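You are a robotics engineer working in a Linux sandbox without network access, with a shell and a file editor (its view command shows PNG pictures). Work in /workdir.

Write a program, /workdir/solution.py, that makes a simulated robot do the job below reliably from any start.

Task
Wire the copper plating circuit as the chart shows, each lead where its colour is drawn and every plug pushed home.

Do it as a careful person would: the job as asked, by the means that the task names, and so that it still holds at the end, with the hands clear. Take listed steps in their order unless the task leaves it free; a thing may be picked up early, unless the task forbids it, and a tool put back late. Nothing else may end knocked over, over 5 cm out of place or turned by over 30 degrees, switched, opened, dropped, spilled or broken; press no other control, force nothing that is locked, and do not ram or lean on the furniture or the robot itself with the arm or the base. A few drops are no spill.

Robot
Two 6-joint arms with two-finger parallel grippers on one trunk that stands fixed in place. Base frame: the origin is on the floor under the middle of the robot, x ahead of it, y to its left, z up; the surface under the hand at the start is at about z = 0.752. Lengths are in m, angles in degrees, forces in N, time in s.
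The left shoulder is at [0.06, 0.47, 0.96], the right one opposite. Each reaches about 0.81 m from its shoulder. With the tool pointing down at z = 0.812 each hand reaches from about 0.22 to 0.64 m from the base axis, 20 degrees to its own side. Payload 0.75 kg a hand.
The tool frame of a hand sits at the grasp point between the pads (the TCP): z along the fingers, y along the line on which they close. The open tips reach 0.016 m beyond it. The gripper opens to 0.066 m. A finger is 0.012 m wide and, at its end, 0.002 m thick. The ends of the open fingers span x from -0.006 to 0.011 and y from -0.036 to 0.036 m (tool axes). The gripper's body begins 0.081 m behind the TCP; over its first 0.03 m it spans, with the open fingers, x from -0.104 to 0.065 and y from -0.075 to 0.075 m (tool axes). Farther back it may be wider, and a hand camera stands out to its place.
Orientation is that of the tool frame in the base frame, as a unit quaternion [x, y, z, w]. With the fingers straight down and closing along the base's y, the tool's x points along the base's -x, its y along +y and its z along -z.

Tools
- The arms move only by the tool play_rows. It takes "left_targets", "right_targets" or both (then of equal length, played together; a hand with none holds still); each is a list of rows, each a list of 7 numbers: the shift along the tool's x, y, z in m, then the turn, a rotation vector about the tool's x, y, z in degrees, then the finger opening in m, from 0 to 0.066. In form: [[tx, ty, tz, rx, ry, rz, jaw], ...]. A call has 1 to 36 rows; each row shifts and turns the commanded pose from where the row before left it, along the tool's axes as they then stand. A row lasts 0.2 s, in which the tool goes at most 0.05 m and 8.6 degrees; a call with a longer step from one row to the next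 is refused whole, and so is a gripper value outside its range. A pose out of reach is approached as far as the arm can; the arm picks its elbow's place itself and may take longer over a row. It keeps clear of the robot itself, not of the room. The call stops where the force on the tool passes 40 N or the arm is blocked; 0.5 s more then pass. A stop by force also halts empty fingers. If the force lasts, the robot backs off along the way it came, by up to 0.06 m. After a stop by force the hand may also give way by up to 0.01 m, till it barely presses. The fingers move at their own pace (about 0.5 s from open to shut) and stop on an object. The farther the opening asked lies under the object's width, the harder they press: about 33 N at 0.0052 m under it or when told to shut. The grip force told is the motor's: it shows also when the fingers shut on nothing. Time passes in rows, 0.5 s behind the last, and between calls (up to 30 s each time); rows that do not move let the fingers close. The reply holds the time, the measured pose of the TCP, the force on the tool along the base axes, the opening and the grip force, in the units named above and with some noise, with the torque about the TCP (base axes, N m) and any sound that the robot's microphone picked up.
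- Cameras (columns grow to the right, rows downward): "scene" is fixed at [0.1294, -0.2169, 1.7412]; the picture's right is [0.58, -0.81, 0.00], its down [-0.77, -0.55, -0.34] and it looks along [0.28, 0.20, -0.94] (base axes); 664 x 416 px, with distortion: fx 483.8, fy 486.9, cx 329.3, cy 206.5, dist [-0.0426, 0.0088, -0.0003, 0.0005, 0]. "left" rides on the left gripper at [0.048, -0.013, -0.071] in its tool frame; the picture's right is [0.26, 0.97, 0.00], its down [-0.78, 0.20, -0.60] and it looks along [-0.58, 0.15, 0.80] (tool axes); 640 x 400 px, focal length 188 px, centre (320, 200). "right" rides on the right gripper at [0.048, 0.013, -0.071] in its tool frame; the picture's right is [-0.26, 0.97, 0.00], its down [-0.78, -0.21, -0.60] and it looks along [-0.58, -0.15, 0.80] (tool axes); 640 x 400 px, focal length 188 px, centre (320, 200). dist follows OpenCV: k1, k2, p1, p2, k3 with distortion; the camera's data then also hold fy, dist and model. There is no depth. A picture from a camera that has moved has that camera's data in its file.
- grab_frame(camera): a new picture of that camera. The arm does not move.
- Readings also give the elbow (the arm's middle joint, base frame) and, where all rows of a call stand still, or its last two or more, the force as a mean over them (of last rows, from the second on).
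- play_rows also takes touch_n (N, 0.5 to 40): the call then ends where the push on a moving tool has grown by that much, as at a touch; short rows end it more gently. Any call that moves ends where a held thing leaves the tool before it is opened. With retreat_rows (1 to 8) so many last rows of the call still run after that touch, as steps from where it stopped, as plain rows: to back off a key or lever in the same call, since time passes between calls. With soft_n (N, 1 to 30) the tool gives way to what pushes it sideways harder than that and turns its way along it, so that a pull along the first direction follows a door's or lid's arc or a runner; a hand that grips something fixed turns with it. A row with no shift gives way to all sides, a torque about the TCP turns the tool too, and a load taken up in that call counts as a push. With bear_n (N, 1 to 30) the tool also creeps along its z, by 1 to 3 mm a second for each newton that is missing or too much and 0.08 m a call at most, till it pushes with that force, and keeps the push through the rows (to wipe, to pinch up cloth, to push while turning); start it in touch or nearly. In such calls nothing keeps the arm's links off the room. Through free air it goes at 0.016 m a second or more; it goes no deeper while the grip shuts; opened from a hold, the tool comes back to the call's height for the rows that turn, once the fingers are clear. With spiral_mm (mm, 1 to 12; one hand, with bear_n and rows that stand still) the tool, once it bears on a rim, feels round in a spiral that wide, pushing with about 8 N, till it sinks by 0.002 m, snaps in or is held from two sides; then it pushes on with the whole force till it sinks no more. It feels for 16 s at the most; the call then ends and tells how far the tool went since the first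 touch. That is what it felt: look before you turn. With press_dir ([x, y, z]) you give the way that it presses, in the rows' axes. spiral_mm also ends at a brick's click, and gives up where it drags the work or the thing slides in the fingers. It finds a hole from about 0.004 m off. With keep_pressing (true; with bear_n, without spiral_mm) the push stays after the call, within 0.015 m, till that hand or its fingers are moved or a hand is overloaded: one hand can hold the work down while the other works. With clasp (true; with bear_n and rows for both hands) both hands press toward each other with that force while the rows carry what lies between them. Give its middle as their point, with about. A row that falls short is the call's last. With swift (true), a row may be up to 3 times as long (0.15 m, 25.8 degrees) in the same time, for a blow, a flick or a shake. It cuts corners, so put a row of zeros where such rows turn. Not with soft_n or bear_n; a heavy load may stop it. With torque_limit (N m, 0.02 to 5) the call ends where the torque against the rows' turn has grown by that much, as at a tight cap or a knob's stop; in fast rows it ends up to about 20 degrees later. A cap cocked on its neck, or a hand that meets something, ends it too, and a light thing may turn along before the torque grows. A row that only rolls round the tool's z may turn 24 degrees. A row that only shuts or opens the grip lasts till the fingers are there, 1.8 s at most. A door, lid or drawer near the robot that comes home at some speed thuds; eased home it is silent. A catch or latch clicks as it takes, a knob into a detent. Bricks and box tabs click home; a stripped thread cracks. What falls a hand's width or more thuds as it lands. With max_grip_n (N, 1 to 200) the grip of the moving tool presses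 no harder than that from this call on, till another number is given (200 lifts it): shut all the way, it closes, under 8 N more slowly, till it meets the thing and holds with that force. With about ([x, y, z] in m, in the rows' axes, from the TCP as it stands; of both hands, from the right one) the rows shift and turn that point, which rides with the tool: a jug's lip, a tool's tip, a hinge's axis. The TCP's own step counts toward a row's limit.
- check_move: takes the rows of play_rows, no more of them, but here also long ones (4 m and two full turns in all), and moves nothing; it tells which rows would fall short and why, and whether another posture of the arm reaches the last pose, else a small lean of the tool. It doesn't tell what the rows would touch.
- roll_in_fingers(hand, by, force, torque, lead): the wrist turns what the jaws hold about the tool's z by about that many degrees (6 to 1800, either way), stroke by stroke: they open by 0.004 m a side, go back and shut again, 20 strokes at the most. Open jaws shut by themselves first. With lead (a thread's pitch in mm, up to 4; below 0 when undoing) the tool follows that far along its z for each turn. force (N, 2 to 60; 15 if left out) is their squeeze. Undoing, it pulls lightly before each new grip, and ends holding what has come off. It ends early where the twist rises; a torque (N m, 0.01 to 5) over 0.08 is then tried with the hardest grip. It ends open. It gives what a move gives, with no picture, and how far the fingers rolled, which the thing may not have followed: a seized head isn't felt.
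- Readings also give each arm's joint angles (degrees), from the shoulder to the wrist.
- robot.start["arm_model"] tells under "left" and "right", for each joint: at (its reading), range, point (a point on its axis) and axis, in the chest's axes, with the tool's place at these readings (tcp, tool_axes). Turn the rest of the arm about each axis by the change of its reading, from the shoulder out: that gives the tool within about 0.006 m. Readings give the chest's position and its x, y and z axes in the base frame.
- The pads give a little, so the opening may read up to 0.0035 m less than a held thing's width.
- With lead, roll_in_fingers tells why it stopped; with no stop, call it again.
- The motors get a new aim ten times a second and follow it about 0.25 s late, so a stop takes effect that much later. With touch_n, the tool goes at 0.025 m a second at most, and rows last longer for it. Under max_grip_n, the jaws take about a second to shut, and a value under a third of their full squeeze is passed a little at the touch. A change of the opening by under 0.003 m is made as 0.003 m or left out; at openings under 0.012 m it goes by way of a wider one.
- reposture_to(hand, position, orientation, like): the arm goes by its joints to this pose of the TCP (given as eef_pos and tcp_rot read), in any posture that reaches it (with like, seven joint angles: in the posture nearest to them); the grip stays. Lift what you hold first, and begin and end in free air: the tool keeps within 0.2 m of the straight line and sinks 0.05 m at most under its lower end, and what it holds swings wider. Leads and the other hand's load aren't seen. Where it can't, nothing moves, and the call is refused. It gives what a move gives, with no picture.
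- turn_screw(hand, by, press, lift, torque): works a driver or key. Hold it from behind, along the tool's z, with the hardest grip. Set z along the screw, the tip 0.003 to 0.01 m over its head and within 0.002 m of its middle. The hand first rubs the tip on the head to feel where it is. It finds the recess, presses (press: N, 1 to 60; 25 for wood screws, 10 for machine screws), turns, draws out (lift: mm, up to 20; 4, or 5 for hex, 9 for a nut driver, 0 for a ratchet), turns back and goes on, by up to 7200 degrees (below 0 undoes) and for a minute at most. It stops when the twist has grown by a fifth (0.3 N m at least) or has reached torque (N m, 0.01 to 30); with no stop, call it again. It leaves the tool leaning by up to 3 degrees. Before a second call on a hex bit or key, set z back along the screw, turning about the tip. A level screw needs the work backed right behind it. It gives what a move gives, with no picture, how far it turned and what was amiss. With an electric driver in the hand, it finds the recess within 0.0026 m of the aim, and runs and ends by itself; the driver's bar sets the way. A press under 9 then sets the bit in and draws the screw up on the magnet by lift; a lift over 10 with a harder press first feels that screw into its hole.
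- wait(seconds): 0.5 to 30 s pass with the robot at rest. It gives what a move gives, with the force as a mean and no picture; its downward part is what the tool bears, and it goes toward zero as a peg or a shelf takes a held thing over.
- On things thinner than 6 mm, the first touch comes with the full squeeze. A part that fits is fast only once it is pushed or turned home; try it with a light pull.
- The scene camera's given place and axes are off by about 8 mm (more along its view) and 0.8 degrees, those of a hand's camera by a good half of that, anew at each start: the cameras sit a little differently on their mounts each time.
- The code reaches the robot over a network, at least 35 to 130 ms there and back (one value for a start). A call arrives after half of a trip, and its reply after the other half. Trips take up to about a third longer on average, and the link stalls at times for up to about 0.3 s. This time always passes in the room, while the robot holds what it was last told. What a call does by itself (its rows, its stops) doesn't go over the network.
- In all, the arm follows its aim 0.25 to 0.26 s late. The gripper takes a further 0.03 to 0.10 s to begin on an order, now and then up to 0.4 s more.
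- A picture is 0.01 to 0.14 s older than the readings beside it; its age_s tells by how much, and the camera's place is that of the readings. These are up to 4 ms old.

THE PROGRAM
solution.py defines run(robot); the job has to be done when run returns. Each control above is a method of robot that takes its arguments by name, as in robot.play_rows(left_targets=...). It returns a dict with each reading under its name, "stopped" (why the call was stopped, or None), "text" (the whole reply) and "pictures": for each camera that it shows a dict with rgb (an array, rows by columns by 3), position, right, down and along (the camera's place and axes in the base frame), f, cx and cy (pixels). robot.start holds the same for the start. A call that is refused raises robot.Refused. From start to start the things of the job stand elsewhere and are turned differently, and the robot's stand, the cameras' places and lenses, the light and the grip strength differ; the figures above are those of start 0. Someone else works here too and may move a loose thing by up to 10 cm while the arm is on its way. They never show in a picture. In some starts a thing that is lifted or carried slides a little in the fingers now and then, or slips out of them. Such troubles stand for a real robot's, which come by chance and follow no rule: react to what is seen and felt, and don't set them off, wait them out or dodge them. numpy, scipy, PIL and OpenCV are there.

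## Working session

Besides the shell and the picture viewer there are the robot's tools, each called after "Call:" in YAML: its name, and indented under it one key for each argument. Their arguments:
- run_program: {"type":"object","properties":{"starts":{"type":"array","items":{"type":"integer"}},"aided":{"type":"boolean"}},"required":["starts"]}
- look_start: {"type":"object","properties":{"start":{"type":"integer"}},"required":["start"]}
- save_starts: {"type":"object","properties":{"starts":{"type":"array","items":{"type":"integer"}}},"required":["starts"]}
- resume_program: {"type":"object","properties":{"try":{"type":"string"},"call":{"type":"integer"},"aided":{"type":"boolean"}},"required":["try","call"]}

Start 0 reads:
clock: 0.0
left_eef_pos: [0.264, 0.1218, 1.0923]
left_tcp_rot: [-0.001, 1.0, 0.005, -0.003]
left_ft_force: [0.0, 0.6, 0.4]
left_wrist_torque: [-0.05, 0.04, 0.02]
left_gripper_width: 0.0659
left_finger_force: 0.0
left_joint angles: [59.7, 9.8, 0.0, 71.3, 0.0, 99.7, 59.7]
left_elbow: [0.1151, 0.3751, 1.2449]
right_eef_pos: [0.3288, -0.1321, 1.0494]
right_tcp_rot: [-0.002, 1.0, -0.004, -0.003]
right_ft_force: [0.2, -0.3, -0.2]
right_wrist_torque: [-0.03, 0.01, 0.05]
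right_gripper_width: 0.0659
right_finger_force: 0.1
right_joint angles: [51.5, 14.8, 0.0, 72.5, 0.1, 93.4, 51.3]
right_elbow: [0.144, -0.3652, 1.2349]
chest position: [0.0002, 0.0, 0.96]
chest axes: [[1.0, 0.0004, 0.0], [-0.0004, 1.0, 0.0], [0.0, 0.0, 1.0]]
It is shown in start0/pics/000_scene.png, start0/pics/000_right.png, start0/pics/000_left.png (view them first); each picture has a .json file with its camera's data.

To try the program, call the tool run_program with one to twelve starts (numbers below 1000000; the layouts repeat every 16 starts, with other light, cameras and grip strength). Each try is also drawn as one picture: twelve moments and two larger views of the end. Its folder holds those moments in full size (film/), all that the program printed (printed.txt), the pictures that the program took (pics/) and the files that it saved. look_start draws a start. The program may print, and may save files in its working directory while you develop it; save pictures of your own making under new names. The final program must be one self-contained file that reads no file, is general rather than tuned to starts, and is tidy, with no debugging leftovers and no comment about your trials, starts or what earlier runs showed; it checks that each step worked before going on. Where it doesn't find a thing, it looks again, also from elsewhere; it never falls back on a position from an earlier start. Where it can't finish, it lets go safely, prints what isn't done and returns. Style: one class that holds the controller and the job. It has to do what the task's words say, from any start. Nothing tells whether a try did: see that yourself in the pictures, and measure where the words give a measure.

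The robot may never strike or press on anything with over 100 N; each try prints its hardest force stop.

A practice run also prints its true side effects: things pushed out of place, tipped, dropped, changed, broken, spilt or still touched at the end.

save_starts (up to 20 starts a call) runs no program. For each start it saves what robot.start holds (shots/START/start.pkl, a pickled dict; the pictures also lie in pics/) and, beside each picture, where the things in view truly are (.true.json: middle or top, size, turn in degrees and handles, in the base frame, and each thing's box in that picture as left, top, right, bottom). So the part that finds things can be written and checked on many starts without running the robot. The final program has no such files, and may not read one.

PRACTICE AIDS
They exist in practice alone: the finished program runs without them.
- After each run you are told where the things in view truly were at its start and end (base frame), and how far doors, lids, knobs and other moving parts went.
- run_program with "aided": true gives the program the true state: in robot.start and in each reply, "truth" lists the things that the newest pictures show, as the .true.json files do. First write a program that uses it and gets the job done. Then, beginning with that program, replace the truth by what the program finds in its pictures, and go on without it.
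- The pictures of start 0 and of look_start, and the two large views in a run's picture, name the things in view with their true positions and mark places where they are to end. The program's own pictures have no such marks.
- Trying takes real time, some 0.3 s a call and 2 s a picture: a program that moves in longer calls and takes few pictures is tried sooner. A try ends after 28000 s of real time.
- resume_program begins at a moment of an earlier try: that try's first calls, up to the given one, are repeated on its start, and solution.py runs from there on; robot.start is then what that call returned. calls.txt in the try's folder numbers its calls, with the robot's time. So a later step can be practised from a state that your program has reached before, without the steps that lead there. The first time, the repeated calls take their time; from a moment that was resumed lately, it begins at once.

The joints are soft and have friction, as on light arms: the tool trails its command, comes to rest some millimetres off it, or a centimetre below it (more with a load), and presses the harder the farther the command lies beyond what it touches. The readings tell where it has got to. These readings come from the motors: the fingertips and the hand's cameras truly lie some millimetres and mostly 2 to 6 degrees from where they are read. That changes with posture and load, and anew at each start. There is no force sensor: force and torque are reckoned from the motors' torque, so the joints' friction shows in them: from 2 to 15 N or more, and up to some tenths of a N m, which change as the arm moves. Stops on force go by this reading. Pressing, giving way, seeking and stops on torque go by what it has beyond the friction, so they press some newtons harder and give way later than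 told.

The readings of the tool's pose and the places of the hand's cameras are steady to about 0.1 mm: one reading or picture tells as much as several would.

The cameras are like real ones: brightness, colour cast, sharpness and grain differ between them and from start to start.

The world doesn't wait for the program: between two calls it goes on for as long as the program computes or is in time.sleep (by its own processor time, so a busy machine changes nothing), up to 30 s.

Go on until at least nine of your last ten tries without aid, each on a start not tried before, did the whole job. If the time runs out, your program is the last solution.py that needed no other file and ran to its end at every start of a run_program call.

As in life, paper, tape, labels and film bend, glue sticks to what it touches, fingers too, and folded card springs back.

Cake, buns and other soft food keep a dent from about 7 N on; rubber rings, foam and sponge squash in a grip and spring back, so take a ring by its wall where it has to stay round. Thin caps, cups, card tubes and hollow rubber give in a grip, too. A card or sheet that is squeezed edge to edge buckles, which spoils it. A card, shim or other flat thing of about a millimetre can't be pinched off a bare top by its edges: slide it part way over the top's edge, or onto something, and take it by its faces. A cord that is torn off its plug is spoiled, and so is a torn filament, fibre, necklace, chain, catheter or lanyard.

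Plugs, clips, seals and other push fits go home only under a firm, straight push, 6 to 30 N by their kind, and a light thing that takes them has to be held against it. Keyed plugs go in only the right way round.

```bash
cd /workdir; ls -laR . | head -50; cat start0/pics/*.json; nproc; free -g; python3 -c "import cv2, scipy, numpy; print(cv2.__version__, scipy.__version__, numpy.__version__)"
```

```text
.:
total 16
drwxr-xr-x  4 agent agent 4096 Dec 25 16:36 .
drwxr-xr-x 22 root  root  4096 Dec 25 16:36 ..
drwxr-xr-x  2 agent agent 4096 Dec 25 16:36 pics
drwxr-xr-x  3 agent agent 4096 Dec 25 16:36 start0

./pics:
total 8
drwxr-xr-x 2 agent agent 4096 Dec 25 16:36 .
drwxr-xr-x 4 agent agent 4096 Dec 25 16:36 ..

./start0:
total 12
drwxr-xr-x 3 agent agent 4096 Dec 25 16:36 .
drwxr-xr-x 4 agent agent 4096 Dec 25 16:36 ..
drwxr-xr-x 2 agent agent 4096 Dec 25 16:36 pics

./start0/pics:
total 1160
drwxr-xr-x 2 agent agent   4096 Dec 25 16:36 .
drwxr-xr-x 3 agent agent   4096 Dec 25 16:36 ..
-rw-r--r-- 1 agent agent    198 Jan  1  1970 000_left.json
-rw-r--r-- 1 agent agent 380351 Jan  1  1970 000_left.png
-rw-r--r-- 1 agent agent    200 Jan  1  1970 000_right.json
-rw-r--r-- 1 agent agent 341544 Jan  1  1970 000_right.png
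-rw-r--r-- 1 agent agent    277 Jan  1  1970 000_scene.json
-rw-r--r-- 1 agent agent 442343 Jan  1  1970 000_scene.png
{"position": [0.2164, 0.1089, 1.1637], "right": [-0.2573, 0.9662, 0.0125], "down": [0.7787, 0.1997, 0.5947], "along": [0.5721, 0.1627, -0.8039], "f": 188.2, "cx": 320.0, "cy": 200.0, "age_s": 0.045}{"position": [0.2812, -0.1194, 1.1206], "right": [0.2526, 0.9675, -0.0093], "down": [0.7808, -0.1982, 0.5925], "along": [0.5714, -0.157, -0.8055], "f": 188.2, "cx": 320.0, "cy": 200.0, "age_s": 0.026}{"position": [0.1294, -0.2169, 1.7412], "right": [0.5796, -0.8149, 0.0], "down": [-0.7668, -0.5454, -0.3385], "along": [0.2758, 0.1962, -0.941], "f": 483.8, "cx": 329.3, "cy": 206.5, "fy": 486.9, "dist": [-0.0426, 0.0088, -0.0003, 0.0005, 0], "model": "radial", "age_s": 0.049}2
               total        used        free      shared  buff/cache   available
Mem:               3           0           3           0           0           3
Swap:              0           0           0
4.12.0 1.16.1 2.3.5
```

View /workdir/start0/pics/000_scene.png

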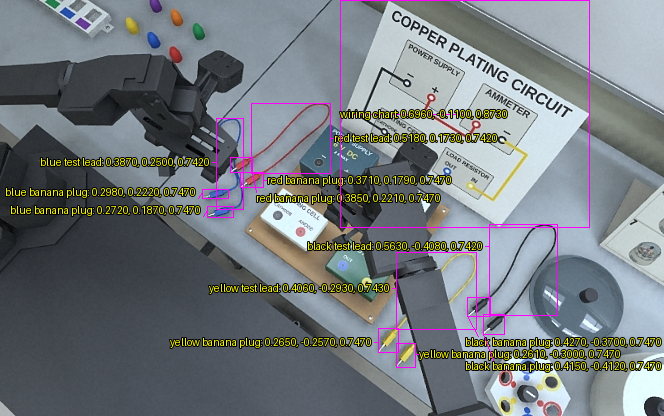

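View /workdir/start0/pics/000_right.png

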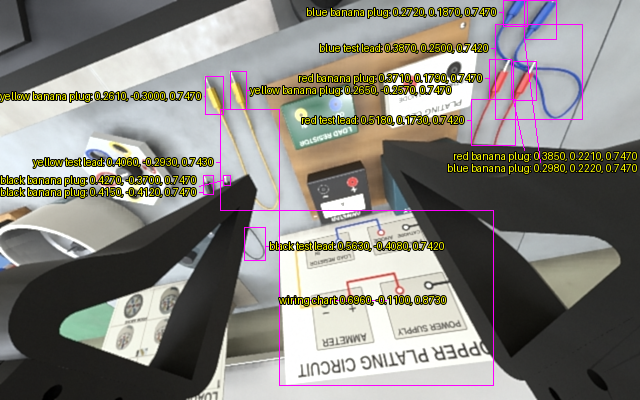

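View /workdir/start0/pics/000_left.png

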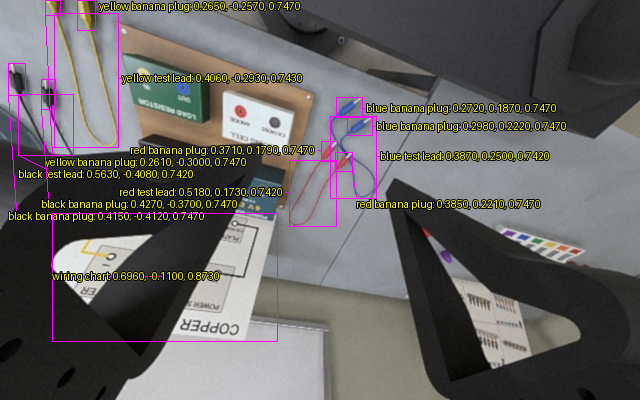

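Call:
save_starts:
  starts: [0,1,2,3,4,5,6,7,8,9,10,11,12,13,14,15]

```text
shots/0: start.pkl, pics/000_scene.true.json, pics/000_right.true.json, pics/000_left.true.json
shots/1: start.pkl, pics/000_scene.true.json, pics/000_right.true.json, pics/000_left.true.json
shots/2: start.pkl, pics/000_scene.true.json, pics/000_right.true.json, pics/000_left.true.json
shots/3: start.pkl, pics/000_scene.true.json, pics/000_right.true.json, pics/000_left.true.json
shots/4: start.pkl, pics/000_scene.true.json, pics/000_right.true.json, pics/000_left.true.json
shots/5: start.pkl, pics/000_scene.true.json, pics/000_right.true.json, pics/000_left.true.json
shots/6: start.pkl, pics/000_scene.true.json, pics/000_right.true.json, pics/000_left.true.json
shots/7: start.pkl, pics/000_scene.true.json, pics/000_right.true.json, pics/000_left.true.json
shots/8: start.pkl, pics/000_scene.true.json, pics/000_right.true.json, pics/000_left.true.json
shots/9: start.pkl, pics/000_scene.true.json, pics/000_right.true.json, pics/000_left.true.json
shots/10: start.pkl, pics/000_scene.true.json, pics/000_right.true.json, pics/000_left.true.json
shots/11: start.pkl, pics/000_scene.true.json, pics/000_right.true.json, pics/000_left.true.json
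shots/12: start.pkl, pics/000_scene.true.json, pics/000_right.true.json, pics/000_left.true.json
shots/13: start.pkl, pics/000_scene.true.json, pics/000_right.true.json, pics/000_left.true.json
shots/14: start.pkl, pics/000_scene.true.json, pics/000_right.true.json, pics/000_left.true.json
shots/15: start.pkl, pics/000_scene.true.json, pics/000_right.true.json, pics/000_left.true.json
```

```bash
cd /workdir; ls -la shots/0 shots/0/pics; cat shots/0/pics/000_scene.true.json; echo; python3 -c "
import pickle
d=pickle.load(open('shots/0/start.pkl','rb'))
for k,v in d.items():
    if k!='pictures': print(k,':',v)
for k,v in d['pictures'].items():
    print(k,{a:(b if a!='rgb' else b.shape) for a,b in v.items()})
"
```

```text
shots/0:
total 2328
drwxr-xr-x  3 agent agent    4096 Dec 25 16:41 .
drwxr-xr-x 18 agent agent    4096 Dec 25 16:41 ..
drwxr-xr-x  2 agent agent    4096 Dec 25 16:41 pics
-rw-r--r--  1 agent agent 2369481 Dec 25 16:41 start.pkl

shots/0/pics:
total 1148
drwxr-xr-x 2 agent agent   4096 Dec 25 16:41 .
drwxr-xr-x 3 agent agent   4096 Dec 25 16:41 ..
-rw-r--r-- 1 agent agent    198 Jan  1  1970 000_left.json
-rw-r--r-- 1 agent agent 373432 Jan  1  1970 000_left.png
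-rw-r--r-- 1 agent agent   2461 Jan  1  1970 000_left.true.json
-rw-r--r-- 1 agent agent    200 Jan  1  1970 000_right.json
-rw-r--r-- 1 agent agent 323969 Jan  1  1970 000_right.png
-rw-r--r-- 1 agent agent   2473 Jan  1  1970 000_right.true.json
-rw-r--r-- 1 agent agent    277 Jan  1  1970 000_scene.json
-rw-r--r-- 1 agent agent 434778 Jan  1  1970 000_scene.png
-rw-r--r-- 1 agent agent   2484 Jan  1  1970 000_scene.true.json
{"time_s": 0.0, "things": [{"name": "red test lead", "centre": [0.518, 0.173, 0.742], "corners": [[0.396, 0.171, 0.747], [0.616, 0.145, 0.742], [0.618, 0.174, 0.742], [0.41, 0.213, 0.747]], "top_z": 0.747, "box": [251, 103, 330, 173]}, {"name": "red banana plug", "centre": [0.385, 0.221, 0.747], "size": [0.013, 0.013, 0.057], "yaw": -108.0, "tilt": 90, "foot_top_z": [0.74, 0.753], "box": [230, 157, 252, 172]}, {"name": "red banana plug", "centre": [0.371, 0.179, 0.747], "size": [0.013, 0.013, 0.057], "yaw": -108.0, "tilt": 90, "foot_top_z": [0.74, 0.753], "box": [240, 172, 263, 187]}, {"name": "yellow test lead", "centre": [0.406, -0.293, 0.743], "corners": [[0.287, -0.303, 0.747], [0.504, -0.318, 0.742], [0.51, -0.292, 0.742], [0.292, -0.259, 0.747]], "top_z": 0.747, "box": [396, 252, 476, 329]}, {"name": "yellow banana plug", "centre": [0.265, -0.257, 0.747], "size": [0.013, 0.013, 0.057], "yaw": -96.0, "tilt": 90, "foot_top_z": [0.74, 0.753], "box": [378, 328, 398, 352]}, {"name": "yellow banana plug", "centre": [0.261, -0.3, 0.747], "size": [0.013, 0.013, 0.057], "yaw": -96.0, "tilt": 90, "foot_top_z": [0.74, 0.753], "box": [396, 343, 415, 367]}, {"name": "blue test lead", "centre": [0.387, 0.25, 0.742], "corners": [[0.294, 0.171, 0.747], [0.309, 0.164, 0.745], [0.469, 0.306, 0.742], [0.441, 0.328, 0.742]], "top_z": 0.747, "box": [216, 118, 243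, 209]}, {"name": "blue banana plug", "centre": [0.298, 0.222, 0.747], "size": [0.013, 0.013, 0.057], "yaw": -126.0, "tilt": 90, "foot_top_z": [0.74, 0.753], "box": [202, 189, 228, 198]}, {"name": "blue banana plug", "centre": [0.272, 0.187, 0.747], "size": [0.013, 0.013, 0.057], "yaw": -126.0, "tilt": 90, "foot_top_z": [0.74, 0.753], "box": [207, 206, 233, 217]}, {"name": "black test lead", "centre": [0.563, -0.408, 0.742], "corners": [[0.44, -0.419, 0.747], [0.666, -0.424, 0.742], [0.663, -0.397, 0.742], [0.453, -0.377, 0.747]], "top_z": 0.747, "box": [489, 224, 557, 315]}, {"name": "black banana plug", "centre": [0.427, -0.37, 0.747], "size": [0.013, 0.013, 0.057], "yaw": -106.0, "tilt": 90, "foot_top_z": [0.74, 0.753], "box": [467, 297, 490, 316]}, {"name": "black banana plug", "centre": [0.415, -0.412, 0.747], "size": [0.013, 0.013, 0.057], "yaw": -106.0, "tilt": 90, "foot_top_z": [0.74, 0.753], "box": [483, 314, 504, 334]}, {"name": "wiring chart", "centre": [0.696, -0.11, 0.873], "size": [0.42, 0.193, 0.265], "yaw": -90.0, "tilt": 0, "foot_top_z": [0.74, 1.005], "box": [340, 0, 589, 227]}]}
stopped : None
text : clock: 0.0
left_eef_pos: [0.264, 0.1218, 1.0923]
left_tcp_rot: [-0.001, 1.0, 0.005, -0.003]
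left_ft_force: [0.0, 0.6, 0.4]
left_wrist_torque: [-0.05, 0.04, 0.02]
left_gripper_width: 0.0659
left_finger_force: 0.0
left_joint angles: [59.7, 9.8, 0.0, 71.3, 0.0, 99.7, 59.7]
left_elbow: [0.1151, 0.3751, 1.2449]
right_eef_pos: [0.3288, -0.1321, 1.0494]
right_tcp_rot: [-0.002, 1.0, -0.004, -0.003]
right_ft_force: [0.2, -0.3, -0.2]
right_wrist_torque: [-0.03, 0.01, 0.05]
right_gripper_width: 0.0659
right_finger_force: 0.1
right_joint angles: [51.5, 14.8, 0.0, 72.5, 0.1, 93.4, 51.3]
right_elbow: [0.144, -0.3652, 1.2349]
chest position: [0.0002, 0.0, 0.96]
chest axes: [[1.0, 0.0004, 0.0], [-0.0004, 1.0, 0.0], [0.0, 0.0, 1.0]]
clock : 0.0
left_eef_pos : [0.264, 0.1218, 1.0923]
left_tcp_rot : [-0.001, 1.0, 0.005, -0.003]
left_ft_force : [0.0, 0.6, 0.4]
left_wrist_torque : [-0.05, 0.04, 0.02]
left_gripper_width : 0.0659
left_finger_force : 0.0
left_joint angles : [59.7, 9.8, 0.0, 71.3, 0.0, 99.7, 59.7]
left_elbow : [0.1151, 0.3751, 1.2449]
right_eef_pos : [0.3288, -0.1321, 1.0494]
right_tcp_rot : [-0.002, 1.0, -0.004, -0.003]
right_ft_force : [0.2, -0.3, -0.2]
right_wrist_torque : [-0.03, 0.01, 0.05]
right_gripper_width : 0.0659
right_finger_force : 0.1
right_joint angles : [51.5, 14.8, 0.0, 72.5, 0.1, 93.4, 51.3]
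right_elbow : [0.144, -0.3652, 1.2349]
chest position : [0.0002, 0.0, 0.96]
chest axes : [[1.0, 0.0004, 0.0], [-0.0004, 1.0, 0.0], [0.0, 0.0, 1.0]]
arm_model : {'left': {'at': [59.66, 9.81, 0.0, 71.26, -0.01, 99.67, 59.66], 'range': [[-175.0, 175.0], [-104.0, 70.0], [0.0, 0.0], [2.0, 178.0], [-175.0, 175.0], [-105.0, 126.0], [-175.0, 175.0]], 'point': [[0.06, 0.47, -0.048], [0.06, 0.47, 0.0], [0.06, 0.47, 0.0], [0.1155, 0.3752, 0.2855], [0.2153, 0.2047, 0.3165], [0.2651, 0.1194, 0.332], [0.2645, 0.1206, 0.2273]], 'axis': [[0.0, 0.0, -1.0], [0.8631, 0.5051, 0.0], [0.0, 0.0, 0.0], [0.8631, 0.5051, 0.0], [-0.499, 0.8526, -0.1552], [0.8631, 0.5051, 0.0002], [0.0064, -0.0113, 0.9999]], 'slides': [False, False, False, False, False, False, False], 'tcp': [0.264, 0.1217, 0.1323], 'tool_axes': [[-1.0, -0.0007, 0.0056], [-0.0007, 0.9999, 0.0113], [-0.0056, 0.0113, -0.9999]]}, 'right': {'at': [51.47, 14.77, 0.0, 72.48, 0.09, 93.39, 51.27], 'range': [[-175.0, 175.0], [-104.0, 70.0], [0.0, 0.0], [2.0, 178.0], [-175.0, 175.0], [-105.0, 126.0], [-175.0, 175.0]], 'point': [[0.06, -0.47, -0.0481], [0.06, -0.47, 0.0], [0.06, -0.47, 0.0], [0.1435, -0.3651, 0.2749], [0.268, -0.2089, 0.2845], [0.3302, -0.1307, 0.2893], [0.3293, -0.1315, 0.1845]], 'axis': [[0.0, 0.0, 1.0], [-0.7822, 0.623, 0.0], [0.0, 0.0, 0.0], [-0.7822, 0.623, 0.0], [0.6223, 0.7813, 0.0479], [-0.7823, 0.6229, 0.0015], [-0.0082, -0.0079, -0.9999]], 'slides': [False, False, False, False, False, False, False], 'tcp': [0.3286, -0.1323, 0.0895], 'tool_axes': [[-1.0, -0.0027, 0.0075], [-0.0028, 1.0, -0.0079], [-0.0074, -0.0079, -0.9999]]}}
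scene {'position': array([ 0.1294, -0.2169,  1.7412]), 'right': array([ 0.5796, -0.8149,  0.    ]), 'down': array([-0.7668, -0.5454, -0.3385]), 'along': array([ 0.2758,  0.1962, -0.941 ]), 'f': 483.8, 'cx': 329.3, 'cy': 206.5, 'fy': 486.9, 'dist': array([-0.0426,  0.0088, -0.0003,  0.0005,  0.    ]), 'model': 'radial', 'age_s': 0.049, 'rgb': (416, 664, 3)}
right {'position': array([ 0.2812, -0.1194,  1.1206]), 'right': array([ 0.2526,  0.9675, -0.0093]), 'down': array([ 0.7808, -0.1982,  0.5925]), 'along': array([ 0.5714, -0.157 , -0.8055]), 'f': 188.2, 'cx': 320.0, 'cy': 200.0, 'age_s': 0.026, 'rgb': (400, 640, 3)}
left {'position': array([0.2164, 0.1089, 1.1637]), 'right': array([-0.2573,  0.9662,  0.0125]), 'down': array([0.7787, 0.1997, 0.5947]), 'along': array([ 0.5721,  0.1627, -0.8039]), 'f': 188.2, 'cx': 320.0, 'cy': 200.0, 'age_s': 0.045, 'rgb': (400, 640, 3)}
```

```bash
cd /workdir; mkdir -p view; python3 -c "
import pickle,numpy as np,cv2
for g in range(4):
    ims=[]
    for s in range(4*g,4*g+4):
        d=pickle.load(open(f'shots/{s}/start.pkl','rb'))
        im=d['pictures']['scene']['rgb'].copy()
        im=cv2.resize(im,(996,624),interpolation=cv2.INTER_CUBIC)
        cv2.putText(im,str(s),(10,30),0,1,(255,0,0),2)
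        ims.append(im)
    cv2.imwrite(f'view/scenes{g}.png',np.vstack([np.hstack(ims[:2]),np.hstack(ims[2:])])[:,:,::-1])
"
```

```text
(no output)
```

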